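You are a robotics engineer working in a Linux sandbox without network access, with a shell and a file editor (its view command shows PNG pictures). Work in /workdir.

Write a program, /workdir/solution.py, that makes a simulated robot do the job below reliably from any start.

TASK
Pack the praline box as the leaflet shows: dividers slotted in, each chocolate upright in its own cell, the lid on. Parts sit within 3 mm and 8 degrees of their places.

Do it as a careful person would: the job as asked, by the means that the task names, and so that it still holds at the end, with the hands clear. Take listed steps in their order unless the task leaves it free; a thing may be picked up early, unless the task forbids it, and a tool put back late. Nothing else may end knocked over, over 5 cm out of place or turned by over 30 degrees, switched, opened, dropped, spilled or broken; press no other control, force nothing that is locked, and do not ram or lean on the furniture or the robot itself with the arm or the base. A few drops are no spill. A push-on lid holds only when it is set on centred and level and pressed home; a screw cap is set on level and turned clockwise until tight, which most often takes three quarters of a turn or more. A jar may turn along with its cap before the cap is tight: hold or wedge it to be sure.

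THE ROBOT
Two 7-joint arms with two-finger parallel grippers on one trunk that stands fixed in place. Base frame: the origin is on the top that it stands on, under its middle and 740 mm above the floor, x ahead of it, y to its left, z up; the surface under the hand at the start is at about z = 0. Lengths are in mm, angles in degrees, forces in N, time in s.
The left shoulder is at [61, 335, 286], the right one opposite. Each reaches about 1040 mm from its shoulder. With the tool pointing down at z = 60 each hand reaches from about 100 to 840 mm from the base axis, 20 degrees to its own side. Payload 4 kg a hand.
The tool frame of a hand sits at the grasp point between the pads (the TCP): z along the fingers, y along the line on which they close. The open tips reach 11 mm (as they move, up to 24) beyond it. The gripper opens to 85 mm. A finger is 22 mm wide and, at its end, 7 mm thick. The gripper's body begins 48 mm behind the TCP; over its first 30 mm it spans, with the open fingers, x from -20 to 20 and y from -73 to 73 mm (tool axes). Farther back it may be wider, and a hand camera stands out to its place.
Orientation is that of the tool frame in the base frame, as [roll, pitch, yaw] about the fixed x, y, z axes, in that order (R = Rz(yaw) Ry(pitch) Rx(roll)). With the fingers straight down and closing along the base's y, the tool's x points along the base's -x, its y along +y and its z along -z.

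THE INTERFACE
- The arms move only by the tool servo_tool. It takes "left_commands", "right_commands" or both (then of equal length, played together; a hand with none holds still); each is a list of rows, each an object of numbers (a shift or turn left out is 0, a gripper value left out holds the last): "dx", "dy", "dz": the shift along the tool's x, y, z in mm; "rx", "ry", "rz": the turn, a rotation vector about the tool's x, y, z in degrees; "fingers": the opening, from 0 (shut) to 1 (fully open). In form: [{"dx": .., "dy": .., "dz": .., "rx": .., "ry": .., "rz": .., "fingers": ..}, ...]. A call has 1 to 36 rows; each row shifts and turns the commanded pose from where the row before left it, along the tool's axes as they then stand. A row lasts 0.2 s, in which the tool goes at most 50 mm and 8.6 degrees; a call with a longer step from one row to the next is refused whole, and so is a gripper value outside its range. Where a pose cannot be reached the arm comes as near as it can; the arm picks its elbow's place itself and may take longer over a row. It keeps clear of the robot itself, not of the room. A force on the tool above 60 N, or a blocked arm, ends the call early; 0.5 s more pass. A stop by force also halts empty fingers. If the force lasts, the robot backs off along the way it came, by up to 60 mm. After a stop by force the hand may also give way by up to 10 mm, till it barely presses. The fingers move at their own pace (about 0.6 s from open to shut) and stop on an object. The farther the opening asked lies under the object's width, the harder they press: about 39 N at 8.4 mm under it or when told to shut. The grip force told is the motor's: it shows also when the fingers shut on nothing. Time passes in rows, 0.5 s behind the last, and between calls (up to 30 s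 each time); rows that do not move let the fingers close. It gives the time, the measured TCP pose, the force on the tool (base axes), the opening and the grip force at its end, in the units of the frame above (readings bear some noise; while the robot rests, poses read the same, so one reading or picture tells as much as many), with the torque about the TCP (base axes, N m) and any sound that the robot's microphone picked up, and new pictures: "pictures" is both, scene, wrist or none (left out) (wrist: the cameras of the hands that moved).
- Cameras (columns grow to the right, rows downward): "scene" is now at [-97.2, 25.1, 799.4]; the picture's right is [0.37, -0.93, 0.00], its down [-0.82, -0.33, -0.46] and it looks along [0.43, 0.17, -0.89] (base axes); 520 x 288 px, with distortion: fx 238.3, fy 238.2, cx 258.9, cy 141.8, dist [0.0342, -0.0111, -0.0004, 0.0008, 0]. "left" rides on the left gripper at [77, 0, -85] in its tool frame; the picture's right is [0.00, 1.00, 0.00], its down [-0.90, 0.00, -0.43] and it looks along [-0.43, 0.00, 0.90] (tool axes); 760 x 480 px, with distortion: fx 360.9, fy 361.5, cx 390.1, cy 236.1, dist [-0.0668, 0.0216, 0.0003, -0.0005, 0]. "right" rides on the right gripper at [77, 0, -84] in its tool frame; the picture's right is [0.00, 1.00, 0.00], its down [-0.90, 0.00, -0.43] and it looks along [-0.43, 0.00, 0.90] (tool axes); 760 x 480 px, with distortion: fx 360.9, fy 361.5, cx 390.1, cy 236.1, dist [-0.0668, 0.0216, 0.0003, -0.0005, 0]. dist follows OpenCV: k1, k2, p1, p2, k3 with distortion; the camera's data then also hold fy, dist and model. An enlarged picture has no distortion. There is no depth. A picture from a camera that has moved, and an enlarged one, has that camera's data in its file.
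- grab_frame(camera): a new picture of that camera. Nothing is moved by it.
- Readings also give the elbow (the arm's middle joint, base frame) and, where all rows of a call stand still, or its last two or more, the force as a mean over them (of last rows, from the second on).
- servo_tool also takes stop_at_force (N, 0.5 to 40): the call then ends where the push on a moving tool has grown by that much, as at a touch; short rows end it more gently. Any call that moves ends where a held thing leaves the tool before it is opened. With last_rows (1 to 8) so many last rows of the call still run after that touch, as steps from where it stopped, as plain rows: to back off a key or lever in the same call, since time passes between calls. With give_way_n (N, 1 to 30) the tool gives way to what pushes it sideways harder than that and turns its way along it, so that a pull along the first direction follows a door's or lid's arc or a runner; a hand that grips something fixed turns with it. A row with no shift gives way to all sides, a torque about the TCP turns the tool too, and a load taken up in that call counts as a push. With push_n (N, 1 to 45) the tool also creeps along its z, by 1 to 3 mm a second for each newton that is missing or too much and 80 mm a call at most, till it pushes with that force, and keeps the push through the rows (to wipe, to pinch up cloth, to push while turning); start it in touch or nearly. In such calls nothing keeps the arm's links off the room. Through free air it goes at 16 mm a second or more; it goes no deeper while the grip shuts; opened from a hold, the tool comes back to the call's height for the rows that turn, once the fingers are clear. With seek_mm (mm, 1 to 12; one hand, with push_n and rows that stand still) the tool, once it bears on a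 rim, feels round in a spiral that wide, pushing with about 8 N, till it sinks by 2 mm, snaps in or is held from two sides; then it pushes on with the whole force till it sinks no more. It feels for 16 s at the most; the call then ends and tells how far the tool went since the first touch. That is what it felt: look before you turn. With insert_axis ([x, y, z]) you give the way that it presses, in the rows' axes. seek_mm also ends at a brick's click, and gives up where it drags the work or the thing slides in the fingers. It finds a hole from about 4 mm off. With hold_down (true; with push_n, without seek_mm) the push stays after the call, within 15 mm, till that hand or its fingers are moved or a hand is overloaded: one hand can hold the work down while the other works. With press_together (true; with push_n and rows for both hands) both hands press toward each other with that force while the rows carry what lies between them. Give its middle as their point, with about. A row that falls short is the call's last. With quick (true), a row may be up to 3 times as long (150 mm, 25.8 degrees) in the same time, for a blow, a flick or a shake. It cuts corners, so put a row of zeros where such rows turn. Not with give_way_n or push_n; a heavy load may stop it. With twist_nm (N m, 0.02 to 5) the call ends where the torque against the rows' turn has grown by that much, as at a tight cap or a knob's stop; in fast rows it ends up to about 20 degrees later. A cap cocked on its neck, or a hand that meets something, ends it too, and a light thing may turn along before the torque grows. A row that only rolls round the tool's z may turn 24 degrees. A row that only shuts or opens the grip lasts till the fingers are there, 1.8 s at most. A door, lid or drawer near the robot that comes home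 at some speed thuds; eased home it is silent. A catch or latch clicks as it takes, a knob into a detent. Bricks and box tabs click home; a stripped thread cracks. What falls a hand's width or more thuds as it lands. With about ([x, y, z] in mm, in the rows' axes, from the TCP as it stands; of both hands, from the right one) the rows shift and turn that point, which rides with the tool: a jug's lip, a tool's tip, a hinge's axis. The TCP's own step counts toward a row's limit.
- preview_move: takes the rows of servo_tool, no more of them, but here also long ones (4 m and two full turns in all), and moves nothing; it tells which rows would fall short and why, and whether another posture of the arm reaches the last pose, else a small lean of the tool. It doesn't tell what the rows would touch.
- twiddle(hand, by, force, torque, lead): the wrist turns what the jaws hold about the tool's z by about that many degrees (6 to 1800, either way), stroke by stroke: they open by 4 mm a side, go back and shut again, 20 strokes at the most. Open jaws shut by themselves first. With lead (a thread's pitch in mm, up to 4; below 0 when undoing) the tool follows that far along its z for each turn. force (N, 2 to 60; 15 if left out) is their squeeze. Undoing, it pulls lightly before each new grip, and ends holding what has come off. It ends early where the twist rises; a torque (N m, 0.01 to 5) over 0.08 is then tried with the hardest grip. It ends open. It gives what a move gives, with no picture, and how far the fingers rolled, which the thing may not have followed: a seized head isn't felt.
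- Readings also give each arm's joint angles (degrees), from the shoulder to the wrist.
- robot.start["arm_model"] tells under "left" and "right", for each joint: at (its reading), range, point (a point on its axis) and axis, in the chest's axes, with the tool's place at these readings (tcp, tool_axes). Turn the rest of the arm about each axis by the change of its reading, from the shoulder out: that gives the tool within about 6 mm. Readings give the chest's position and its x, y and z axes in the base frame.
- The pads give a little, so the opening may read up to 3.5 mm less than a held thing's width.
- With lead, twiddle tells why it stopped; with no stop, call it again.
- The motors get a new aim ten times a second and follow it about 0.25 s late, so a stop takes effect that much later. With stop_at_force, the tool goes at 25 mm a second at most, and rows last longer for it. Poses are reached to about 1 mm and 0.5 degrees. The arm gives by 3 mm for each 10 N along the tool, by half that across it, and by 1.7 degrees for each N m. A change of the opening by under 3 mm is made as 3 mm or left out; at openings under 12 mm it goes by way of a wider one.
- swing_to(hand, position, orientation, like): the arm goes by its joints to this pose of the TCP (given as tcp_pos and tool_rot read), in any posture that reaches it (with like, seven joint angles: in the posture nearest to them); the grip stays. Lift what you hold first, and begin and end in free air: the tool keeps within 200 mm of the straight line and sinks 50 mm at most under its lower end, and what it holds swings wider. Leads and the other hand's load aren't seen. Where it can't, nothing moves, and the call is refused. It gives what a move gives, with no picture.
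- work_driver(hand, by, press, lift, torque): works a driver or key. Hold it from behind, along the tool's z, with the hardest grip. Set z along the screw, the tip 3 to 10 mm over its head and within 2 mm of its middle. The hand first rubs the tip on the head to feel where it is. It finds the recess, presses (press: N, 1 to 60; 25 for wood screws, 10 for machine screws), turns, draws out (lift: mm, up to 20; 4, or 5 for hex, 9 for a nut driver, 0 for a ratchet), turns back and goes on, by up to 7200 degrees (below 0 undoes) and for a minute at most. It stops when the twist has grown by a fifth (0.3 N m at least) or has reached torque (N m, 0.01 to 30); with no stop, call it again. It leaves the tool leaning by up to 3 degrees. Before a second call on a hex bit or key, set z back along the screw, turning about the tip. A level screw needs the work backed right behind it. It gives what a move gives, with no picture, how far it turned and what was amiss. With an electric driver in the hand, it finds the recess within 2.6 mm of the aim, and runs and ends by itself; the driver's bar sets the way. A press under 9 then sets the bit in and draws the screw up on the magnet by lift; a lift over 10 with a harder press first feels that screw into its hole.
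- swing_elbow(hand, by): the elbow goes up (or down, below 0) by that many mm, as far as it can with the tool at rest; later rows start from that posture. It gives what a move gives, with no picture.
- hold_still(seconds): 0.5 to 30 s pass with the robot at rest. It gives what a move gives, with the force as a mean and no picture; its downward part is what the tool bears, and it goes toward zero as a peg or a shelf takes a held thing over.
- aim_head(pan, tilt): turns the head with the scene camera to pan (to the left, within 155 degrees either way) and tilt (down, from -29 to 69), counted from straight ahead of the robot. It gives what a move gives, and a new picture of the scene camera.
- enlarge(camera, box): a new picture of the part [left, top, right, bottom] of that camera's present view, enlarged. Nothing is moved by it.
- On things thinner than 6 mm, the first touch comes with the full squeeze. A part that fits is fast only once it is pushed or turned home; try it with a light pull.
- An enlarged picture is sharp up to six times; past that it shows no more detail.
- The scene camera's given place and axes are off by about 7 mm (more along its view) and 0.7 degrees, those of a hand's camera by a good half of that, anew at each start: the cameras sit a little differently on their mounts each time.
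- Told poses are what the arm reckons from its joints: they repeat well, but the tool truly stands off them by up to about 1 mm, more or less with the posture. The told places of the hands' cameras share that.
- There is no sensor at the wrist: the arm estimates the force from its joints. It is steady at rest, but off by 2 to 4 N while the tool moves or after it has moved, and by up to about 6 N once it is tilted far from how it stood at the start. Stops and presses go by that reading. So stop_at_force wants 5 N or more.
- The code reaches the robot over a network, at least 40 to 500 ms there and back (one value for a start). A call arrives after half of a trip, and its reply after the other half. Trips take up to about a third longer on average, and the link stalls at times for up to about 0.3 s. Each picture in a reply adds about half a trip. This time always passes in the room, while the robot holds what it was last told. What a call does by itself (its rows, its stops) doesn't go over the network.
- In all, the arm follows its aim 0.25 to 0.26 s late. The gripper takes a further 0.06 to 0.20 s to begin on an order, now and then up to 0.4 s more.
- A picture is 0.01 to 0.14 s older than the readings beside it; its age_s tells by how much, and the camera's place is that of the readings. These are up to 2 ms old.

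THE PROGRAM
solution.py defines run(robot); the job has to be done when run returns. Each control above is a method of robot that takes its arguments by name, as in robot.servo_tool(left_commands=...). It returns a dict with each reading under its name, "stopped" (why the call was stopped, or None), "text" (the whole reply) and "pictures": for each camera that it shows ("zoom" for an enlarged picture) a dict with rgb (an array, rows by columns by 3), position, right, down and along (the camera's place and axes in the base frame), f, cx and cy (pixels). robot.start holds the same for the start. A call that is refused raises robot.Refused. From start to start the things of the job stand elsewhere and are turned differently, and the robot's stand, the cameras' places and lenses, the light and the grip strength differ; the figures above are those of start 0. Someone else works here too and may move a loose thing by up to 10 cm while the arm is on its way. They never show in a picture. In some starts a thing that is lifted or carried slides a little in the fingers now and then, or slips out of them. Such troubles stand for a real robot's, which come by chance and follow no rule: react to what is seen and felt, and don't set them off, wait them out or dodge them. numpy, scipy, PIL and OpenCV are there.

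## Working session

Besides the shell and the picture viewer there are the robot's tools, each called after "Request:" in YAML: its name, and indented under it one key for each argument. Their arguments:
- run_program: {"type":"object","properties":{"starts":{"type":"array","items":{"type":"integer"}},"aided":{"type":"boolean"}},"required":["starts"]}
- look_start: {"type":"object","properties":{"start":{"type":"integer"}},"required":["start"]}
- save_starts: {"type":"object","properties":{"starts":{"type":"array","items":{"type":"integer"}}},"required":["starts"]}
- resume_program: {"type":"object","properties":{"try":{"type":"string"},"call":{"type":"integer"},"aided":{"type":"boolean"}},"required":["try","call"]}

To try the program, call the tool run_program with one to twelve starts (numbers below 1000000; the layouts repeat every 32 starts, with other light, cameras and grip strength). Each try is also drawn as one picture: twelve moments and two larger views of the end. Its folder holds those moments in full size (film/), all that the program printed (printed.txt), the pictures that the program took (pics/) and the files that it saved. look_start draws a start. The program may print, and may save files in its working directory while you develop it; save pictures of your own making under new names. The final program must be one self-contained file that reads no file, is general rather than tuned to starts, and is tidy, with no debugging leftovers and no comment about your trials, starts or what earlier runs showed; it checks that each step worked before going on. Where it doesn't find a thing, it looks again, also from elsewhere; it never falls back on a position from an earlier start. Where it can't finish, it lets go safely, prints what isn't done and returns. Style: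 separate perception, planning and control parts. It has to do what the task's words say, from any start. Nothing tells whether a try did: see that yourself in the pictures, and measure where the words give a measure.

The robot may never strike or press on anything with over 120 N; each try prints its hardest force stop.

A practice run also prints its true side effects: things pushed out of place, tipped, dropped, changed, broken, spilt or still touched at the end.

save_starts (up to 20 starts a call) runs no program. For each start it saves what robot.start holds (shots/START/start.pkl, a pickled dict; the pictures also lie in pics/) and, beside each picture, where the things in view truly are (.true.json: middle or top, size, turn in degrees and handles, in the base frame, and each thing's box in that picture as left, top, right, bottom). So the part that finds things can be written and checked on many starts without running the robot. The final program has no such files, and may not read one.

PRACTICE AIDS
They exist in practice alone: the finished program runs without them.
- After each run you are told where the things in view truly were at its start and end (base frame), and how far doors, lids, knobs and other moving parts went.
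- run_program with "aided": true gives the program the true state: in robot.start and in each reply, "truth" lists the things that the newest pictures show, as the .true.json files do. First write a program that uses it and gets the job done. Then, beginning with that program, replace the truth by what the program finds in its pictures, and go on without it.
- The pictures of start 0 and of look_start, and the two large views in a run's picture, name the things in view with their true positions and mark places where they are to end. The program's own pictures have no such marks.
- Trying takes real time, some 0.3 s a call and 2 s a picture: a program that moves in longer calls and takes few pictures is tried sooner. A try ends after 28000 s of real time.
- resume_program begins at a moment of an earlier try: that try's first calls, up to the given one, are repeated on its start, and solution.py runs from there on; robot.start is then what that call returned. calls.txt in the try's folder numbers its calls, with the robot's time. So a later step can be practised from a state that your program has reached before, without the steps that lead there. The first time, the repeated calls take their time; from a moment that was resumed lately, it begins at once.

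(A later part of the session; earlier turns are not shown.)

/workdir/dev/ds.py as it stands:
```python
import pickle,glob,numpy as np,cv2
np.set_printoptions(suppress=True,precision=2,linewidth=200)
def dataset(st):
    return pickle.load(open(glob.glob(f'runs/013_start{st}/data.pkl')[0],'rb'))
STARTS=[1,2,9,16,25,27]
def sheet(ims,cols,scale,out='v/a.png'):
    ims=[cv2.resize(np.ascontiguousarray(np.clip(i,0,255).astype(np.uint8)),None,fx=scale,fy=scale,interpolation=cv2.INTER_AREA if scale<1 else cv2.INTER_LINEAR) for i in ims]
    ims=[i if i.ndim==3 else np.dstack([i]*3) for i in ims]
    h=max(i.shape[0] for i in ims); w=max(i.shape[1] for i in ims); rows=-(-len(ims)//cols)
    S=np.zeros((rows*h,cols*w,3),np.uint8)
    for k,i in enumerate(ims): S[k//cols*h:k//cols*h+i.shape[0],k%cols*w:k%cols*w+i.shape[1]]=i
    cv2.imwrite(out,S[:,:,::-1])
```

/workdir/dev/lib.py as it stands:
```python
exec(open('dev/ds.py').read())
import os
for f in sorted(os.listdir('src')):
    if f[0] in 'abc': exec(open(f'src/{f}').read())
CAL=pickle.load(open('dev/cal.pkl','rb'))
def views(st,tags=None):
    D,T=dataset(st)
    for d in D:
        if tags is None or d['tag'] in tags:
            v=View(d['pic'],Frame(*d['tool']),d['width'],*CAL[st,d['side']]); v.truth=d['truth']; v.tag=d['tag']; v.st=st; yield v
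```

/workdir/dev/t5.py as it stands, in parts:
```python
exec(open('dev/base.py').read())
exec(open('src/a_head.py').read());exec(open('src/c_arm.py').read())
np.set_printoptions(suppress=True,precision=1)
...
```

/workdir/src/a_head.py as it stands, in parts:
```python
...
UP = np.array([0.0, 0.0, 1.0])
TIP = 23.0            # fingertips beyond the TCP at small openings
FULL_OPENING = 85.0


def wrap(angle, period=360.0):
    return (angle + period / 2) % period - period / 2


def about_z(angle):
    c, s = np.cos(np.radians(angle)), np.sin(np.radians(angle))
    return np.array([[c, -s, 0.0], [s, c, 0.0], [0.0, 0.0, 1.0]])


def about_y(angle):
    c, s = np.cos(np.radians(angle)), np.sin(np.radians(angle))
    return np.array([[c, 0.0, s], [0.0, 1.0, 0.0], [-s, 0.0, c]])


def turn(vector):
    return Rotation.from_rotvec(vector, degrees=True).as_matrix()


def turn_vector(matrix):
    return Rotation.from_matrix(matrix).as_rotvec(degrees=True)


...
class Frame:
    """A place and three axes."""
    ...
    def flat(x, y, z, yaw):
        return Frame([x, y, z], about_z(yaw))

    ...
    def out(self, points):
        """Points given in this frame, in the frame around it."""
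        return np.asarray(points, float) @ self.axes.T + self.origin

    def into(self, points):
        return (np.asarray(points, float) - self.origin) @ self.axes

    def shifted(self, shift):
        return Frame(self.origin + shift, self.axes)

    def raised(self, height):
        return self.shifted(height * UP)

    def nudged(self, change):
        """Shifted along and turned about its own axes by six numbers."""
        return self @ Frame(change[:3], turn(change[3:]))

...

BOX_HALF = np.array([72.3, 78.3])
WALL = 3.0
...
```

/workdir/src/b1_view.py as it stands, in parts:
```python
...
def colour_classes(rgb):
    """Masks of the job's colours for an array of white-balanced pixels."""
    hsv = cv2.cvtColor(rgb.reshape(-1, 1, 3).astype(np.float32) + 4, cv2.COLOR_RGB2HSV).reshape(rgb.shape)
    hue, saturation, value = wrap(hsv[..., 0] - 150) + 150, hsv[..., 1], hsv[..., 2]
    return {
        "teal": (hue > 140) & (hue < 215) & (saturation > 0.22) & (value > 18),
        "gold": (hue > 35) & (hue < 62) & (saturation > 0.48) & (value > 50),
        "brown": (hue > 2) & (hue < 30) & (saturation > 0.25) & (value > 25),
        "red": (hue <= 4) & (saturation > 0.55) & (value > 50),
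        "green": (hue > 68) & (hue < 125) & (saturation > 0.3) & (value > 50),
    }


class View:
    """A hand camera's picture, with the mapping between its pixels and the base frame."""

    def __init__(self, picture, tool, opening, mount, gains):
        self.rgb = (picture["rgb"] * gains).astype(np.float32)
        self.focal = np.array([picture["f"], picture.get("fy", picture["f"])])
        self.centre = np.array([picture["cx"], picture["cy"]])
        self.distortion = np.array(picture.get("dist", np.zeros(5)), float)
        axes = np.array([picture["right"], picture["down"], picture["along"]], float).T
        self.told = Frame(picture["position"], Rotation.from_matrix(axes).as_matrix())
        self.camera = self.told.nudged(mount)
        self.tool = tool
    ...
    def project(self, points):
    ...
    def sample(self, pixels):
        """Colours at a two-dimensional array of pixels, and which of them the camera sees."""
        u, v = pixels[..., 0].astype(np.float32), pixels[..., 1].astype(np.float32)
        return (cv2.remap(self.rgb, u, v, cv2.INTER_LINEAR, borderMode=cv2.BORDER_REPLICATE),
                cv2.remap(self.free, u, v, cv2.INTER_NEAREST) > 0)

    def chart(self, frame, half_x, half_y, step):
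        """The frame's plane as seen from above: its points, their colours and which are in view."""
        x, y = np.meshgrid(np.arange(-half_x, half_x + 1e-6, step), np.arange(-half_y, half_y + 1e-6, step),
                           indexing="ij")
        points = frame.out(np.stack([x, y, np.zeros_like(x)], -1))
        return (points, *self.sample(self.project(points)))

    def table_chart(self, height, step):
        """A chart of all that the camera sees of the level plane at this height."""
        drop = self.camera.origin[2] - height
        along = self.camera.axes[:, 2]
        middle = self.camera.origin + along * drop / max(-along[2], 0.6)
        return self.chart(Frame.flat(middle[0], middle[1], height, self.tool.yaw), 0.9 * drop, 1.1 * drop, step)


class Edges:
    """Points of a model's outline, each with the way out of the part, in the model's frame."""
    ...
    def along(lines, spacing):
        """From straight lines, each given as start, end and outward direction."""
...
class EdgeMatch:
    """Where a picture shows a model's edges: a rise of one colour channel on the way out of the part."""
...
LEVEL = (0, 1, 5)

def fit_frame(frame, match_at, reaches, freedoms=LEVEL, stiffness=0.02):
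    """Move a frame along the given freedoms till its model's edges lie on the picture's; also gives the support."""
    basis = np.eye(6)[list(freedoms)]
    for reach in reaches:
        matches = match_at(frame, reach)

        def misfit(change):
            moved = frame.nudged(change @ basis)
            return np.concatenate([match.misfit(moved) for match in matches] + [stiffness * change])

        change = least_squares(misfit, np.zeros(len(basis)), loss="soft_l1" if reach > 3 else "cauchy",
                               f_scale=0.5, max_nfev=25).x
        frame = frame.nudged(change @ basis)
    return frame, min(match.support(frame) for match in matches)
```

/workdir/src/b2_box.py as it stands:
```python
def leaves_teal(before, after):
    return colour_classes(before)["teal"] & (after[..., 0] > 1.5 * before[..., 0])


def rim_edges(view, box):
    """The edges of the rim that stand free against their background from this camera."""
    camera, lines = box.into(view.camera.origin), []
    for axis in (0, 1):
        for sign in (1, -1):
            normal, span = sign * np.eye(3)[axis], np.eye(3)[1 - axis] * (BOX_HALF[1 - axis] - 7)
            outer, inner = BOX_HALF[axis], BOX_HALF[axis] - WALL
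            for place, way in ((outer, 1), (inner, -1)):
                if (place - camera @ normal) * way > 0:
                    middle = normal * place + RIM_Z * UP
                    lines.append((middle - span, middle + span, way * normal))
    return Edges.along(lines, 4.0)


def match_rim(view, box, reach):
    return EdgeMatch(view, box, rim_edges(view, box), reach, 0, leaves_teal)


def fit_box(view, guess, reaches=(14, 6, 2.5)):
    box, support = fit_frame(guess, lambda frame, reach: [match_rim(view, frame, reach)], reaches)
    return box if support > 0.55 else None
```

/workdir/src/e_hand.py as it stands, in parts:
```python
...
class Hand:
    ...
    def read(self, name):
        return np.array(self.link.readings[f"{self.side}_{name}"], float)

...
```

```bash
cd /workdir; python3 - <<'E'
s=open('src/a_head.py').read()
s=s[:s.index('BOX_HALF')]
s=s.replace('''FULL_OPENING = 85.0
''','''FULL_OPENING = 85.0

# The box: x across, y along, heights over the table.
BOX_HALF = np.array([72.3, 78.3])
WALL = 3.0
FLOOR_Z, LINER_Z, RIM_Z = 22.0, 40.0, 50.0
PITCH = np.array([44.4, 48.4])

# Strips: x along, origin under the middle of the lower edge.
STRIP_LENGTH = {"long": 150.0, "short": 138.0}
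STRIP_THICKNESS, STRIP_HEIGHT = 3.0, 18.0
BOARD_Z, GROOVE_Z = 20.0, 13.0

# The lid: axes as the box's, origin in the middle of its open side.
LID_HALF = np.array([76.0, 82.0])
LID_HEIGHT, RIBBON_WIDTH = 18.5, 16.0

# Pralines: radius and height of the circles that span their outline, origin under the cup.
TRAY_Z = 4.0
CUP = [(11.7, 0.0), (14.1, 12.0)]
DOME = [(13.2, 13.0), (12.2, 16.5), (9.6, 19.7), (5.5, 22.1), (0.0, 23.0)]
PROFILES = {"cherry": CUP + DOME, "foil": CUP + DOME, "white": CUP + DOME,
            "hazelnut": CUP + [(13.3, 16.0), (11.5, 19.5)], "pistachio": CUP + [(13.3, 17.5), (12.0, 19.0)]}
''')
open('src/a_head.py','w').write(s)
s=open('src/b1_view.py').read()
a=s.index('        "teal": (hue'); b=s.index('    }\n\n\nclass View')
s=s[:a]+'''        "teal": (hue > 150) & (hue < 205) & (saturation > 0.24) & (value > 18),
        "gold": (hue > 38) & (hue < 60) & (saturation > 0.42) & (value > 40),
        "nut": (hue > 24) & (hue < 36) & (saturation > 0.45) & (value > 70),
        "brown": (hue > 6) & (hue < 27) & (saturation > 0.25) & (value > 25),
        "red": (hue > -12) & (hue <= 6) & (saturation > 0.5) & (value > 45),
        "green": (hue > 70) & (hue < 105) & (saturation > 0.3) & (value > 45),
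        "cream": (hue > 25) & (hue < 65) & (saturation > 0.06) & (saturation < 0.3) & (value > 80),
'''+s[b:]
s=s.replace('''def fit_frame(frame, match_at, reaches, freedoms=LEVEL, stiffness=0.02):''','''def fit_frame(frame, match_at, reaches, freedoms=LEVEL, stiffness=0.02):''')
open('src/b1_view.py','w').write(s)
E
cat > src/b3_parts.py <<'E'
def leaves_dark(before, after):
    return after[..., 2] > 1.25 * before[..., 2]


def disc(diameter):
    size = 2 * int(diameter / 2) + 1
    return cv2.getStructuringElement(cv2.MORPH_ELLIPSE, (size, size))


def patches(mask, points):
    """For each connected patch of a chart's mask: its pixels, its least rectangle as a frame, and its sides."""
    count, labels, stats, _ = cv2.connectedComponentsWithStats(mask.astype(np.uint8))
    for label in range(1, count):
        if stats[label, cv2.CC_STAT_AREA] < 40:
            continue
        inside = labels == label
        (x, y), (length, width), yaw = cv2.minAreaRect(points[inside][:, :2].astype(np.float32))
        if width > length:
            length, width, yaw = width, length, yaw + 90
        yield inside, Frame.flat(x, y, 0.0, wrap(yaw, 180)), length, width


def standing_out(colours, step):
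    """Where a chart differs from its wider surroundings."""
    background = cv2.medianBlur(np.clip(colours, 0, 255).astype(np.uint8), 2 * int(30 / step) + 1)
    ratio = np.log((colours + 8) / (background + 8.0))
    return (np.ptp(ratio, axis=2) > 0.3) | (ratio.mean(axis=2) < -0.36)


def teal_squares(view, height):
    """Rough frames of teal things as large as the box, each with the teal share of its middle."""
    points, colours, seen = view.table_chart(height, 1.5)
    teal = colour_classes(colours)["teal"] & seen
    for _, frame, length, width in patches(cv2.morphologyEx(teal.astype(np.uint8), cv2.MORPH_CLOSE, disc(15)), points):
        if 125 < width and length < 205:
            middle = np.abs(frame.into(points)[..., :2]).max(axis=2) < 55
            yield frame, teal[middle].mean()


def find_box(view):
    fits = [fit_frame(frame.nudged([0, 0, 0, 0, 0, quarter]), lambda box, reach: [match_rim(view, box, reach)],
                      (20, 8, 4, 2.5))
            for frame, teal in teal_squares(view, RIM_Z - 8) if teal < 0.25 for quarter in (0, 90)]
    box, support = max(fits, key=lambda fit: fit[1], default=(None, 0))
    return Frame.flat(*box.origin, wrap(box.yaw, 180)) if support > 0.6 else None


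def lid_edges(view, lid):
    """The lid's outline, and the borders of the ribbons where the bow does not hide them."""
    camera, lines = lid.into(view.camera.origin), []
    for axis in (0, 1):
        for sign in (1, -1):
            normal, tangent = sign * np.eye(3)[axis], np.eye(3)[1 - axis]
            height = 0.0 if camera @ normal > LID_HALF[axis] else LID_HEIGHT
            for side in (tangent, -tangent):
                edge = normal * LID_HALF[axis] + height * UP
                lines.append((edge + 14 * side, edge + (LID_HALF[1 - axis] - 5) * side, normal))
                border = normal * RIBBON_WIDTH / 2 + LID_HEIGHT * UP
                lines.append((border + (38, 18)[axis] * side, border + (LID_HALF[1 - axis] - 4) * side, -normal))
    return Edges.along(lines, 4.0)


def match_lid(view, lid, reach):
    return EdgeMatch(view, lid, lid_edges(view, lid), reach, 0, leaves_teal)


def fit_lid(view, guess, reaches=(14, 6, 2.5), freedoms=LEVEL):
    return fit_frame(guess, lambda lid, reach: [match_lid(view, lid, reach)], reaches, freedoms)


def find_lid(view, height=BOARD_Z):
    """The lid with its open side down at about this height."""
    fits = [fit_lid(view, frame.nudged([0, 0, height, 0, 0, quarter]), (20, 8, 4, 2.5))
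            for frame, teal in teal_squares(view, height + LID_HEIGHT - 4) if teal > 0.4 for quarter in (0, 90)]
    lid, support = max(fits, key=lambda fit: fit[1], default=(None, 0))
    return lid if support > 0.55 else None


def strip_matches(view, strip, kind, reach, sunk):
    """Matches of a strip's two sides and of its ends; its lowest millimetres may be sunk out of sight."""
    camera = strip.into(view.camera.origin)
    half = np.array([STRIP_LENGTH[kind], STRIP_THICKNESS]) / 2
    sides, ends = [], []
    for sign in (1, -1):
        for axis, lines, span in ((1, sides, half[0] - 3), (0, ends, 0.3)):
            normal, tangent = sign * np.eye(3)[axis], np.eye(3)[1 - axis]
            middle = normal * half[axis] + (sunk if camera @ normal > half[axis] else STRIP_HEIGHT) * UP
            lines.append((middle - span * tangent, middle + span * tangent, normal))
    return [EdgeMatch(view, strip, Edges.along(sides, 3.0), reach, 2, leaves_dark),
            EdgeMatch(view, strip, Edges.along(ends, 0.3), 2 * reach, 2, leaves_dark)]


def fit_strip(view, guess, kind, sunk, reaches=(10, 4, 2.5), freedoms=LEVEL):
    strip, _ = fit_frame(guess, lambda frame, reach: strip_matches(view, frame, kind, reach, sunk), reaches, freedoms)
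    return strip, strip_matches(view, strip, kind, 2.5, sunk)[0].support(strip)


def find_strips(view):
    """Kind, rough frame and apparent width of each strip that lies whole in the picture."""
    step = 1.0
    points, colours, seen = view.table_chart(BOARD_Z + 6, step)
    classes = colour_classes(colours)
    marked = (standing_out(colours, step) | classes["gold"]) & seen & ~classes["teal"]
    cut_off = cv2.dilate((~seen).astype(np.uint8), disc(5)) > 0
    found = []
    for inside, frame, length, width in patches(cv2.morphologyEx(marked.astype(np.uint8), cv2.MORPH_CLOSE, disc(9)), points):
        gold, brown = (np.sum(classes[name][inside]) * step ** 2 for name in ("gold", "brown"))
        kind = "long" if gold > brown else "short"
        if (max(gold, brown) > 90 and -9 < length - STRIP_LENGTH[kind] < 18 and width < 28
                and not cut_off[inside].any()):
            found.append((kind, frame.raised(GROOVE_Z), width))
    return found


def praline_edges(view, praline, kind):
    sight = np.array([0, 0, 11.0]) - praline.into(view.camera.origin)
    sight /= np.linalg.norm(sight)
    first = np.cross(sight, np.eye(3)[np.argmin(np.abs(sight))])
    first /= np.linalg.norm(first)
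    angles = np.radians(np.arange(0, 360, 7.5))[:, None]
    outward = np.cos(angles) * first + np.sin(angles) * np.cross(sight, first)
    level = np.linalg.norm(outward[:, :2], axis=1, keepdims=True) + 1e-9
    profile = np.array(PROFILES[kind])
    radius, height = profile[np.argmax(level * profile[:, 0] + outward[:, 2:] * profile[:, 1], axis=1)].T
    return Edges(np.c_[outward[:, :2] / level * radius[:, None], height], np.cross(sight, outward), outward)


def fit_praline(view, guess, kind, reaches=(10, 4, 2.5), freedoms=(0, 1)):
    def match(praline, reach):
        return [EdgeMatch(view, praline, praline_edges(view, praline, kind), reach, 2, leaves_dark)]

    return fit_frame(guess, match, reaches, freedoms)


def praline_kind(view, praline):
    """What the colours in the middle of a praline say that it is."""
    points, colours, seen = view.chart(praline.raised(17), 12, 12, 0.5)
    inside = np.linalg.norm(points - praline.raised(17).origin, axis=2) < 11.5
    if seen[inside].mean() < 0.9:
        return None
    share = {name: mask[inside].mean() for name, mask in colour_classes(colours).items()}
    for kind, colour in (("cherry", "red"), ("pistachio", "green"), ("foil", "gold")):
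        if share[colour] > 0.3:
            return kind
    if 0.04 < share["nut"] < 0.45 and share["cream"] < 0.3:
        return "hazelnut"
    return "white" if share["cream"] > 0.35 else None


def find_pralines(view, height=TRAY_Z):
    """Kind, frame and support of each praline in the picture, taken to stand at this height."""
    step = 1.0
    points, colours, seen = view.table_chart(height + 15, step)
    marked = cv2.morphologyEx((standing_out(colours, step) & seen).astype(np.uint8), cv2.MORPH_CLOSE, disc(11))
    ring = disc(57).astype(np.float32) - np.pad(disc(45), 6)
    score = (cv2.filter2D(marked.astype(np.float32), -1, disc(27) / disc(27).sum())
             - cv2.filter2D(marked.astype(np.float32), -1, ring / ring.sum()))
    found = []
    for _ in range(24):
        peak = np.unravel_index(np.argmax(score), score.shape)
        if score[peak] < 0.3:
            break
        cv2.circle(score, (int(peak[1]), int(peak[0])), int(26 / step), 0, -1)
        guess = Frame([*points[peak][:2], height])
        scale = view.focal[0] / np.linalg.norm(guess.origin - view.camera.origin)
        praline, _ = fit_praline(view, guess, "cherry", (7 * scale, 3 * scale))
        kind = praline_kind(view, praline)
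        if kind:
            praline, support = fit_praline(view, praline, kind, (4, 2.5))
            if support > 0.4:
                found.append((kind, praline, support))
    return found


E
cat > dev/t8.py <<'E'
exec(open('dev/lib.py').read())
import time,collections
E=collections.defaultdict(list); t0=time.time()
for st in STARTS:
    for i,v in enumerate(views(st)):
        if v.tag=='calib' and i%3: continue
        def near(name,f):
            c=[t for t in v.truth if name in t['name']]
            if not c: return None
            t=min(c,key=lambda t:np.linalg.norm(t['centre'][:2]-f.origin[:2])); return np.r_[f.origin[:2]-t['centre'][:2],wrap(f.yaw-t['yaw'],180)]
        R=[]
        b=find_box(v)
        if b: R.append(('praline box',b.nudged([0,0,0,0,0,90]),1))
        b=find_lid(v)
        if b: R.append(('lid',b.nudged([0,0,0,0,0,90]),1))
        R+=find_strips(v); R+=find_pralines(v)
        for k,f,s in R:
            e=near(k,f)
            if e is None or np.linalg.norm(e[:2])>8 or (k in('praline box','lid','long','short') and abs(e[2])>4): print('BAD',st,i,v.tag,k,f.origin,e,round(s,2))
            else: E[k,v.tag=='survey'].append(np.r_[e,s])
        for t in v.truth:
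            k=[k for k in ('praline box','lid','long','short',*PROFILES) if k in t['name']]
            if not k: continue
            k=k[0]; f=Frame.flat(*t['centre'],t['yaw']); h=np.array(t['size'])/2
            if v.sample(v.project(f.out([[a*h[0],b*h[1],0] for a in(-1,0,1) for b in (-1,0,1)]))[None])[1].all() and not any(kk==k and np.linalg.norm(g.origin[:2]-f.origin[:2])<8 for kk,g,_ in R): print('miss',st,i,v.tag,k,v.project(f.origin).round())
for k in sorted(E): e=np.array(E[k]); print(k,len(e),'rms',np.sqrt((e[:,:3]**2).mean(0)),'max',abs(e[:,:2]).max().round(1),'s',np.percentile(e[:,3],[0,10,50,100]))
print(time.time()-t0)
E
python3 dev/t8.py 2>&1 | tail -80
```

```text
miss 2 14 strip short [461. 236.]
miss 2 16 choc white [397. 212.]
miss 2 18 choc white [380. 348.]
BAD 9 0 survey praline box [ 329.02 -214.87    0.  ] None 1
miss 9 0 survey white [395. 136.]
miss 9 0 survey white [403. 199.]
BAD 9 1 survey praline box [ 329.69 -213.74    0.  ] None 1
BAD 9 1 survey hazelnut [ 404.4  -269.24    4.  ] [ 85.4  195.76  63.  ] 0.42
miss 9 1 survey white [395. 282.]
miss 9 1 survey white [402. 335.]
miss 9 2 survey white [683. 279.]
miss 9 3 survey long [169. 177.]
miss 9 3 survey white [706. 138.]
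miss 9 15 choc white [408. 351.]
BAD 16 0 survey white [ 299.77 -120.24    4.  ] [ -6.23 439.76   4.  ] 0.45
miss 16 0 survey white [396.  72.]
miss 16 0 survey white [404. 136.]
BAD 16 1 survey praline box [ 329.2  -214.78    0.  ] None 1
miss 16 1 survey white [397. 223.]
miss 16 1 survey white [403. 278.]
miss 16 2 survey white [688. 224.]
miss 16 2 survey white [684. 277.]
miss 16 3 survey long [162. 232.]
miss 16 3 survey long [153. 206.]
BAD 16 7 survey foil [333.14 136.46   4.  ] [-61.86 767.46 -76.  ] 0.5
BAD 16 7 survey foil [340.3 101.6   4. ] [-54.7 732.6 -76. ] 0.48
BAD 16 9 calib foil [337.99 129.14   4.  ] [-57.01 760.14 -76.  ] 0.46
miss 16 13 strip long [316. 232.]
BAD 25 0 survey praline box [ 326.25 -216.56    0.  ] None 1
miss 25 0 survey white [398. 125.]
miss 25 0 survey white [390. 188.]
BAD 25 1 survey praline box [ 327.13 -215.77    0.  ] None 1
miss 25 1 survey white [399. 273.]
miss 25 1 survey white [392. 326.]
miss 25 2 survey white [688. 268.]
miss 25 2 survey white [672. 320.]
miss 25 3 survey long [176. 226.]
miss 25 3 survey long [167. 199.]
miss 25 3 survey white [714. 124.]
BAD 25 7 survey foil [359.52  75.14   4.  ] [ 38.52 726.14 -61.  ] 0.44
miss 25 18 choc white [376. 356.]
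miss 27 0 survey white [18. 67.]
miss 27 0 survey white [ 31. 133.]
BAD 27 1 survey white [ 248.5  -147.15    4.  ] [ 2.5  -8.15 31.  ] 0.48
miss 27 1 survey white [ 60. 274.]
BAD 27 2 survey praline box [324.23 133.21   0.  ] None 1
BAD 27 2 survey white [ 321.72 -145.76    4.  ] [ 5.72 -5.76 11.  ] 0.5
miss 27 2 survey white [345. 219.]
miss 27 2 survey white [346. 276.]
miss 27 3 survey white [342.  63.]
miss 27 3 survey white [342. 130.]
miss 27 6 survey long [205. 288.]
miss 27 6 survey white [666. 226.]
miss 27 7 survey long [199. 173.]
miss 27 9 calib white [679. 233.]
miss 27 12 calib cherry [ 30. 149.]
miss 27 18 calib pistachio [741. 274.]
miss 27 18 calib white [671. 254.]
miss 27 20 lid long [679. 214.]
miss 27 21 choc white [390. 346.]
miss 27 24 choc white [390. 359.]
('cherry', False) 31 rms [ 1.86  1.17 74.9 ] max 4.1 s [0.74 0.88 0.98 1.  ]
('cherry', True) 43 rms [ 2.11  1.37 69.83] max 4.8 s [1. 1. 1. 1.]
('foil', False) 18 rms [ 0.85  0.79 72.08] max 2.2 s [0.72 0.83 0.9  1.  ]
('foil', True) 16 rms [ 1.73  1.31 75.3 ] max 3.5 s [0.91 0.94 1.   1.  ]
('hazelnut', False) 44 rms [ 1.43  1.06 52.97] max 3.2 s [0.56 0.58 0.68 1.  ]
('hazelnut', True) 38 rms [ 2.    1.46 53.47] max 4.8 s [1. 1. 1. 1.]
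('lid', False) 9 rms [2.06 0.81 0.75] max 3.9 s [1. 1. 1. 1.]
('lid', True) 17 rms [2.65 1.06 0.63] max 4.6 s [1. 1. 1. 1.]
('long', False) 11 rms [1.64 1.82 0.57] max 3.5 s [ 5.61  7.   13.   15.77]
('long', True) 20 rms [2.44 1.32 0.85] max 4.2 s [ 5.18  6.6   8.08 12.06]
('pistachio', False) 27 rms [ 1.31  1.36 39.34] max 4.3 s [0.48 0.55 0.88 1.  ]
('pistachio', True) 46 rms [ 2.15  2.23 34.35] max 6.7 s [0.43 0.95 1.   1.  ]
('praline box', False) 19 rms [0.73 0.61 0.57] max 1.9 s [1. 1. 1. 1.]
('praline box', True) 8 rms [0.79 1.22 0.6 ] max 2.1 s [1. 1. 1. 1.]
('short', False) 13 rms [2.11 1.66 0.86] max 5.4 s [ 5.    7.09 12.   13.12]
('short', True) 37 rms [2.69 1.59 0.7 ] max 5.5 s [ 5.57  5.93  6.81 11.63]
('white', False) 26 rms [ 1.94  1.43 20.85] max 5.6 s [0.44 0.45 0.52 0.77]
('white', True) 14 rms [ 3.35  2.46 23.05] max 5.8 s [0.44 0.44 0.66 0.73]
48.00251054763794
```

```bash
cd /workdir; cat >> src/b2_box.py <<'E'
def calibrate_mount(views, box):
    """How the camera sits off its told place, from several views of the box; also the box and the least support."""
    state = np.zeros(9)
    prior = np.array([1 / 6, 1 / 6, 1 / 10, 1, 1, 1, 0.01, 0.01, 0.01])

    def apply(values):
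        for view in views:
            view.camera = view.told.nudged(values[:6])
        return box.nudged(np.eye(6)[list(LEVEL)].T @ values[6:])

    for reach in (28, 14, 6, 2.5):
        matches = [match_rim(view, apply(state), reach) for view in views]

        def misfit(values):
            frame = apply(values)
            return np.concatenate([match.misfit(frame) for match in matches] + [prior * values])

        state = least_squares(misfit, state, loss="soft_l1", f_scale=0.4, max_nfev=40).x
    fitted = apply(state)
    return state[:6], fitted, min(match.support(fitted, 1.6) for match in matches)


E
sed -i 's/return EdgeMatch(view, box, rim_edges(view, box), reach, 0, leaves_teal)/return EdgeMatch(view, box, rim_edges(view, box), reach, 0, leaves_teal, bias=0.2)/' src/b2_box.py
cat > dev/t6.py <<'E'
exec(open('dev/lib.py').read())
out={}
for st in STARTS:
    D,T=dataset(st); b=[t for t in T if t['name']=='praline box'][0]
    for side in ('left','right'):
        g=CAL[st,side][1]
        V=[View(d['pic'],Frame(*d['tool']),d['width'],CAL[st,side][0],g) for d in D if d['side']==side and d['tag'] in('calib','survey')]
        V=V[4:]+[v for v in V[:4] if find_box(v) and st!=16]
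        m,box,s=calibrate_mount(V,Frame.flat(*b['centre'][:2],0,0))
        print(st,side,len(V),m,box.origin[:2]-b['centre'][:2],round(box.yaw,2),round(s,2)); out[st,side]=(m,g)
pickle.dump(out,open('dev/cal.pkl','wb'))
E
python3 dev/t6.py; cat > dev/t9.py <<'E'
exec(open('dev/lib.py').read())
C={k:[] for k in PROFILES}
for st in (1,25,27,9):
    for v in views(st,['choc','survey']):
        for t in v.truth:
            k=[k for k in PROFILES if k in t['name']]
            if not k: continue
            k=k[0]; f=Frame([*t['centre'][:2],4]); p=v.project(f.raised(12).origin); sc=v.focal[0]/np.linalg.norm(f.origin-v.camera.origin)
            if not(50<p[0]<700 and 45<p[1]<270) or (v.tag=='survey' and k!='white'): continue
            g,s=fit_praline(v,f,k); r=int(21*sc); x0,y0=int(p[0]-r),int(p[1]-r)
            if y0<0: continue
            z=150/(2*r); im=cv2.resize(v.rgb[y0:y0+2*r,x0:x0+2*r],(150,150),interpolation=cv2.INTER_CUBIC).clip(0,255).astype(np.uint8).copy()
            for q in (v.project(g.out(praline_edges(v,g,k).points))-[x0,y0]+.5)*z-.5: cv2.circle(im,tuple(int(round(a)) for a in q),1,(0,80,255),-1)
            cv2.putText(im,'%.1f %.1f'%tuple(g.origin[:2]-f.origin[:2]),(2,12),0,.45,(0,0,0)); C[k].append((v.tag,im))
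ims=[]
for k in C:
    c=[i for t,i in C[k] if t=='choc']; c=(c[::max(1,len(c)//9)]*9)[:9]; ims+=c
ims+=[i for t,i in C['white'] if t=='survey'][::2][:9]
sheet(ims,9,1)
E
python3 dev/t9.py
```

```text
1 left 9 [  2.96  -0.44 -11.87   0.25  -0.09   0.47] [ 0.02 -0.71] -0.1 0.85
1 right 5 [-0.82 -0.1   1.71 -0.32  0.23  0.32] [1.64 0.59] -0.18 0.96
2 left 5 [ 4.16  3.36 -2.5  -0.53  0.22 -1.1 ] [-0.43  0.32] 1.26 0.94
2 right 8 [-3.6   1.37 -6.21 -0.4   0.02  0.14] [-0.04  0.86] 0.06 0.65
9 left 5 [-1.48 -2.39  1.41 -0.17  0.73 -0.31] [0.33 0.16] 0.6 0.97
9 right 9 [ 0.45 -4.08  4.04  0.16  0.1  -0.57] [0.67 0.62] 0.13 0.77
16 left 5 [-0.92 -0.4   1.17 -0.01  0.17 -0.62] [-3.84 -1.92] -2.09 0.8
16 right 5 [ 4.1   4.79 -4.07 -0.33 -0.1   0.42] [-0.03  0.71] -0.74 0.77
25 left 5 [-0.6   1.19  3.39  0.07  0.74  0.03] [-0.81 -0.07] 0.18 0.94
25 right 8 [-1.33  1.8   5.14  0.34 -0.12  0.82] [0.64 0.87] -0.02 0.66
27 left 6 [-1.88 -0.25  5.8  -0.13  0.22 -0.26] [-0.04  0.19] 0.13 0.72
27 right 6 [-0.14  1.74  3.83 -0.18  0.08  0.08] [-0.15 -0.82] 0.05 0.77
```

View /workdir/v/a.png

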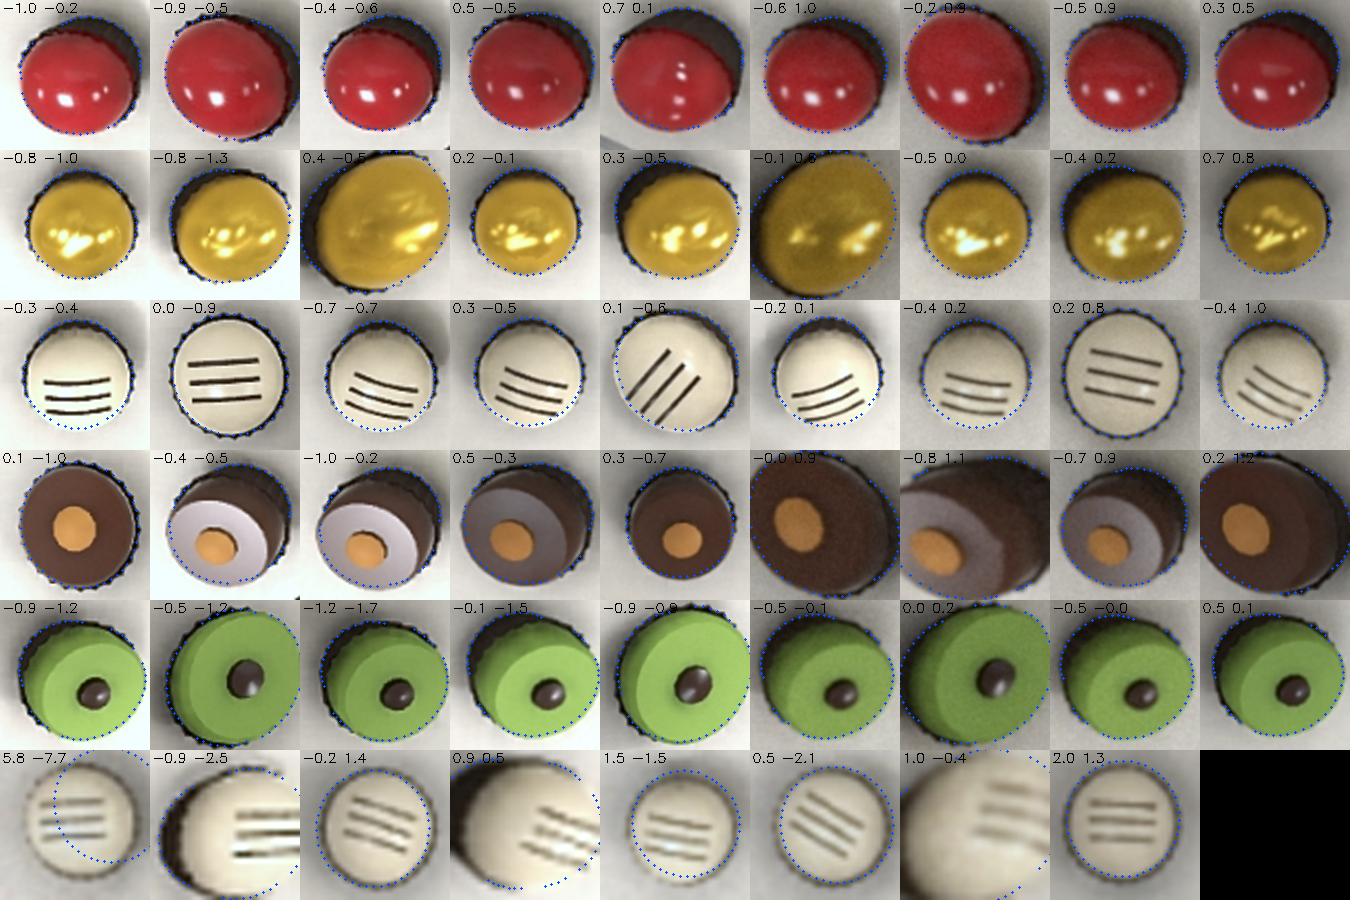

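```bash
cd /workdir; cat > dev/t10.py <<'E'
exec(open('dev/lib.py').read())
I={k:[] for k in PROFILES}
for st in (1,25,27,9,2):
    for v in views(st,['choc']):
        for t in v.truth:
            k=[k for k in PROFILES if k in t['name']]
            if not k: continue
            k=k[0]; f=Frame([*t['centre'][:2],4]); p=v.project(f.raised(12).origin)
            if 40<p[0]<720 and 35<p[1]<300: I[k].append([v,fit_praline(v,f,k,(5,3))[0],f])
def setp(x):
    cup=[(x[0],0),(x[1],x[2])]; a=np.radians([15,35,55,75]); 
    for k in ('cherry','foil','white'): PROFILES[k]=cup+[(x[3]*np.cos(t),x[4]+(x[5]-x[4])*np.sin(t)) for t in a]+[(0,x[5])]
    PROFILES['hazelnut']=cup+[(x[6],x[7])]; PROFILES['pistachio']=cup+[(x[8],x[9])]
x=np.array([11.7,14.1,12,13.2,12,23,11.5,21,12.7,20.5]); x0=x.copy()
for it in range(5):
    setp(x); M=[]
    for k in I:
        for e in I[k]:
            e[1]=fit_praline(e[0],e[1],k,(3,2.5))[0]; M.append((k,e,EdgeMatch(e[0],e[1],praline_edges(e[0],e[1],k),3,2,leaves_dark)))
    def res(x):
        setp(x); o=[]
        for k,e,m in M:
            m.points=praline_edges(e[0],e[1],k).points; r=m.misfit(e[1]); A=m.normals[m.found]
            o.append(r-A@np.linalg.lstsq(A,r,rcond=None)[0])
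        return np.concatenate(o+[(x-x0)*.5])
    x=least_squares(res,x,loss='soft_l1',f_scale=.5,diff_step=1e-2).x
print(x,res(x).std()); print(np.round(PROFILES['cherry'],1).tolist())
for k in I:
    d=np.array([e[1].origin[:2]-e[2].origin[:2] for e in I[k]]); print(k,len(d),d.mean(0),d.std(0))
E
python3 dev/t10.py
```

```text
[12.07 14.57 11.47 13.09 12.72 23.16 12.35 19.35 13.4  17.92] 0.45516839568722467
[[12.1, 0.0], [14.6, 11.5], [12.6, 15.4], [10.7, 18.7], [7.5, 21.3], [3.4, 22.8], [0.0, 23.2]]
cherry 12 [-0.38  0.96] [0.58 0.99]
foil 14 [-0.18 -0.09] [0.7  0.66]
white 15 [-0.25  0.57] [0.62 0.98]
hazelnut 30 [-0.27  0.61] [0.79 0.92]
pistachio 14 [-0.26 -0.06] [0.83 1.03]
```

```bash
cd /workdir; python3 - <<'E'
s=open('src/a_head.py').read()
a=s.index('CUP = '); b=s.index('\n\n\ndef wrap') if '\n\n\ndef wrap' in s else None
s=s[:a]+'''CUP = [(12.1, 0.0), (14.5, 11.5)]
DOME = [(12.6, 15.4), (10.7, 18.7), (7.5, 21.3), (3.4, 22.8)]
PROFILES = {"cherry": CUP + DOME, "foil": CUP + DOME, "white": CUP + DOME,
            "hazelnut": CUP + [(12.3, 19.4), (3.0, 22.5)], "pistachio": CUP + [(13.4, 18.0), (2.0, 22.5)]}
'''+s[b+1:]
open('src/a_head.py','w').write(s)
s=open('src/b3_parts.py').read()
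s=s.replace('''def fit_praline(view, guess, kind, reaches=(10, 4, 2.5), freedoms=(0, 1)):
    def match(praline, reach):
        return [EdgeMatch(view, praline, praline_edges(view, praline, kind), reach, 2, leaves_dark)]

    return fit_frame(guess, match, reaches, freedoms)
''','''def snap_praline(view, guess, kind, radius):
    """The place near the guess where the picture darkens most across the whole outline."""
    edges = praline_edges(view, guess, kind)
    pixels = view.project(guess.out(edges.points))
    normals = view.project(guess.out(edges.points + 0.5 * edges.outward)) - pixels
    normals /= np.linalg.norm(normals, axis=1, keepdims=True)
    steps = np.linspace(-radius, radius, 33)
    shifts = np.array([(x, y, 0.0) for x in steps for y in steps])
    middle = guess.out(11 * UP)
    moved = pixels + (view.project(middle + shifts) - view.project(middle))[:, None]
    (inner, seen), (outer, _) = view.sample(moved - 0.8 * normals), view.sample(moved + 1.6 * normals)
    contrast = np.clip(np.log((outer[..., 2] + 8) / (inner[..., 2] + 8)), 0, 0.3) * seen
    return guess.shifted(shifts[np.argmax(contrast.sum(axis=1))])


def fit_praline(view, guess, kind, radius=8.0):
    def match(praline, reach):
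        return [EdgeMatch(view, praline, praline_edges(view, praline, kind), reach, 2, leaves_dark)]

    return fit_frame(snap_praline(view, guess, kind, radius), match, (2.5, 2.0), (0, 1))
''')
s=s.replace('''    points, colours, seen = view.chart(praline.raised(17), 12, 12, 0.5)
    inside = np.linalg.norm(points - praline.raised(17).origin, axis=2) < 11.5
    if seen[inside].mean() < 0.9:
        return None
    share = {name: mask[inside].mean() for name, mask in colour_classes(colours).items()}
    for kind, colour in (("cherry", "red"), ("pistachio", "green"), ("foil", "gold")):
        if share[colour] > 0.3:
            return kind
    if 0.04 < share["nut"] < 0.45 and share["cream"] < 0.3:
        return "hazelnut"
    return "white" if share["cream"] > 0.35 else None
''','''    points, colours, seen = view.chart(praline.raised(19), 24, 24, 0.5)
    radius = np.linalg.norm(points - praline.raised(19).origin, axis=2)
    inside, around = radius < 11, (radius > 20) & (radius < 24)
    if seen[inside].mean() < 0.9:
        return None
    classes = colour_classes(colours)
    share = {name: mask[inside].mean() for name, mask in classes.items()}
    if classes["teal"][around].mean() > 0.35:
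        return None
    for kind, colour in (("cherry", "red"), ("pistachio", "green"), ("foil", "gold")):
        if share[colour] > 0.3:
            return kind
    if 0.04 < share["nut"] < 0.45 and share["cream"] < 0.3:
        return "hazelnut"
    stripes = dark_lines(colours, 0.5)[radius < 7].mean()
    return "white" if share["cream"] > 0.35 and stripes > 0.08 else None
''')
s=s.replace('''def teal_squares(''','''def dark_lines(colours, step):
    """Where a chart has thin lines darker than both their sides."""
    grey = cv2.GaussianBlur(colours.mean(axis=2), (0, 0), 0.4 / step)
    return grey < 0.87 * cv2.morphologyEx(grey, cv2.MORPH_CLOSE, disc(4.5 / step))


def teal_squares(''')
s=s.replace('''    marked = cv2.morphologyEx((standing_out(colours, step) & seen).astype(np.uint8), cv2.MORPH_CLOSE, disc(11))
''','''    marked = (standing_out(colours, step) | dark_lines(colours, step)) & seen
    marked = cv2.morphologyEx(marked.astype(np.uint8), cv2.MORPH_CLOSE, disc(11))
''')
s=s.replace('''        guess = Frame([*points[peak][:2], height])
        scale = view.focal[0] / np.linalg.norm(guess.origin - view.camera.origin)
        praline, _ = fit_praline(view, guess, "cherry", (7 * scale, 3 * scale))
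''','''        praline = snap_praline(view, Frame([*points[peak][:2], height]), "cherry", 9.0)
''').replace("fit_praline(view, praline, kind, (4, 2.5))","fit_praline(view, praline, kind, 3.0)")
open('src/b3_parts.py','w').write(s)
s=open('dev/t8.py').read()
s=s.replace("if e is None or np","if e is None and k=='praline box': continue\n            if e is None or np")
open('dev/t8.py','w').write(s)
E
python3 dev/t8.py 2>&1 | tail -60
```

```text
BAD 1 3 survey white [ 172.21 -114.41    4.  ] [ 6.21 -6.41 17.  ] 0.52
miss 1 3 survey white [304. 142.]
miss 1 3 survey white [320. 203.]
BAD 1 5 survey hazelnut [357.01 158.97   4.  ] [ 62.01 155.97  57.  ] 0.44
BAD 1 6 survey white [196.9  170.09   4.  ] [-37.1  263.09  -3.  ] 0.46
miss 1 6 survey short [ 78. 335.]
miss 1 6 survey short [ 82. 314.]
BAD 1 7 survey short [203.84 581.23  13.  ] [ 0.84 -9.77 -0.25] 10.33
miss 1 18 strip long [320. 242.]
miss 1 19 strip long [323. 243.]
miss 1 20 lid long [ 66. 215.]
miss 2 0 survey white [393.  72.]
miss 2 1 survey white [392. 223.]
miss 9 0 survey white [402. 199.]
miss 9 3 survey long [169. 174.]
miss 9 18 choc white [406. 364.]
miss 9 18 choc white [417. 440.]
miss 16 0 survey white [396.  72.]
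miss 16 1 survey white [397. 223.]
miss 16 1 survey white [404. 278.]
BAD 16 2 survey white [ 248.67 -200.42    4.  ] [-57.33 359.58   4.  ] 0.46
miss 16 3 survey long [162. 233.]
miss 16 3 survey long [153. 206.]
miss 16 13 strip long [316. 232.]
miss 16 18 choc white [400. 345.]
miss 25 1 survey white [399. 273.]
BAD 25 2 survey white [ 249.31 -228.45    4.  ] [ 64.31 320.55  39.  ] 0.44
miss 25 3 survey long [177. 225.]
miss 25 3 survey long [168. 198.]
BAD 25 6 survey white [ 249.16 -270.89    4.  ] [ 64.16 278.11  39.  ] 0.42
miss 25 18 choc white [375. 356.]
miss 27 0 survey white [19. 68.]
miss 27 0 survey white [ 32. 134.]
miss 27 1 survey white [ 61. 275.]
miss 27 4 survey long [516. 147.]
BAD 27 6 survey white [246.96 196.85   4.  ] [  0.96 335.85  31.  ] 0.42
miss 27 6 survey white [666. 224.]
miss 27 6 survey white [655. 279.]
miss 27 7 survey long [199. 174.]
miss 27 20 lid long [679. 211.]
miss 27 24 choc white [392. 358.]
('cherry', False) 32 rms [ 1.23  1.38 74.23] max 4.4 s [0.84 0.94 1.   1.  ]
('cherry', True) 44 rms [ 1.66  1.2  69.3 ] max 4.8 s [0.94 1.   1.   1.  ]
('foil', False) 18 rms [ 0.95  0.71 72.08] max 2.1 s [0.69 0.84 0.97 1.  ]
('foil', True) 15 rms [ 1.27  1.64 75.18] max 3.6 s [0.93 0.96 1.   1.  ]
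('hazelnut', False) 44 rms [ 0.82  1.13 52.97] max 2.6 s [0.9  0.98 1.   1.  ]
('hazelnut', True) 37 rms [ 1.44  1.12 53.16] max 5.0 s [1. 1. 1. 1.]
('lid', False) 9 rms [0.77 1.48 0.58] max 3.2 s [1. 1. 1. 1.]
('lid', True) 17 rms [1.49 1.34 0.49] max 3.8 s [1. 1. 1. 1.]
('long', False) 11 rms [1.8  1.44 0.57] max 3.0 s [ 5.59  7.   13.   15.8 ]
('long', True) 20 rms [1.99 0.76 0.51] max 3.6 s [ 5.46  6.59  8.15 12.13]
('pistachio', False) 28 rms [ 1.34  1.14 39.61] max 4.4 s [0.44 0.9  1.   1.  ]
('pistachio', True) 46 rms [ 1.53  1.52 34.84] max 6.6 s [0.95 1.   1.   1.  ]
('praline box', False) 19 rms [0.74 0.63 0.41] max 1.9 s [1. 1. 1. 1.]
('praline box', True) 8 rms [0.59 1.15 0.3 ] max 1.8 s [1. 1. 1. 1.]
('short', False) 13 rms [1.57 1.45 0.72] max 3.7 s [ 5.    6.89 12.   13.13]
('short', True) 37 rms [2.21 1.25 0.49] max 5.4 s [ 5.53  5.86  6.75 11.28]
('white', False) 31 rms [ 1.29  1.23 21.5 ] max 3.6 s [0.44 0.5  0.65 1.  ]
('white', True) 38 rms [ 2.06  1.64 23.23] max 6.2 s [0.42 0.46 0.6  0.73]
40.220157623291016
```

```bash
cd /workdir; cat > dev/t11.py <<'E'
exec(open('dev/lib.py').read())
ims=[]
for st,i in [(16,1),(2,0),(25,1),(1,3),(27,6),(9,0)]:
    v=list(views(st))[i]
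    for t in v.truth:
        if 'white' in t['name']:
            f=Frame([*t['centre'][:2],4]); p,c,seen=v.chart(f.raised(15),40,40,1.)
            m=standing_out(c,1.)*1.; d=dark_lines(c,1.); g=snap_praline(v,f,'cherry',9); 
            ims+=[c,np.dstack([m*255,d*255,m*0])]
            print(st,i,g.origin[:2]-f.origin[:2],praline_kind(v,g),praline_kind(v,f),fit_praline(v,f,'white',3)[1])
for st,i in [(16,3),(25,3),(1,18),(27,4)]:
    v=list(views(st))[i]; t=[t for t in v.truth if 'long' in t['name']][0]
    p,c,seen=v.chart(Frame.flat(*t['centre'][:2],26,t['yaw']+90),40,100,1.); cl=colour_classes(c)
    ims+=[c[:,:81],c[:,81:162],np.dstack([standing_out(c,1.)*255,cl['gold']*255,cl['brown']*255])[:,:81],np.dstack([standing_out(c,1.)*255,cl['gold']*255,cl['brown']*255])[:,81:162]]
sheet(ims,8,2)
E
python3 dev/t11.py
```

```text
16 1 [-0.56  1.12] white white 0.2916666666666667
16 1 [-1.12  2.81] white white 0.3541666666666667
2 0 [0.56 1.12] white white 0.16666666666666666
2 0 [-0.56  1.12] white white 0.5416666666666666
25 1 [0.56 0.  ] white white 0.3541666666666667
25 1 [0.56 0.56] white white 0.4166666666666667
1 3 [ 1.69 -0.56] white white 0.375
1 3 [ 6.75 -6.19] white white 0.4166666666666667
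27 6 [-0.56 -1.12] None None 0.5625
27 6 [-1.12 -1.12] None None 0.5833333333333334
9 0 [1.12 1.69] white white 0.5208333333333334
9 0 [1.12 1.69] white white 0.2708333333333333
```

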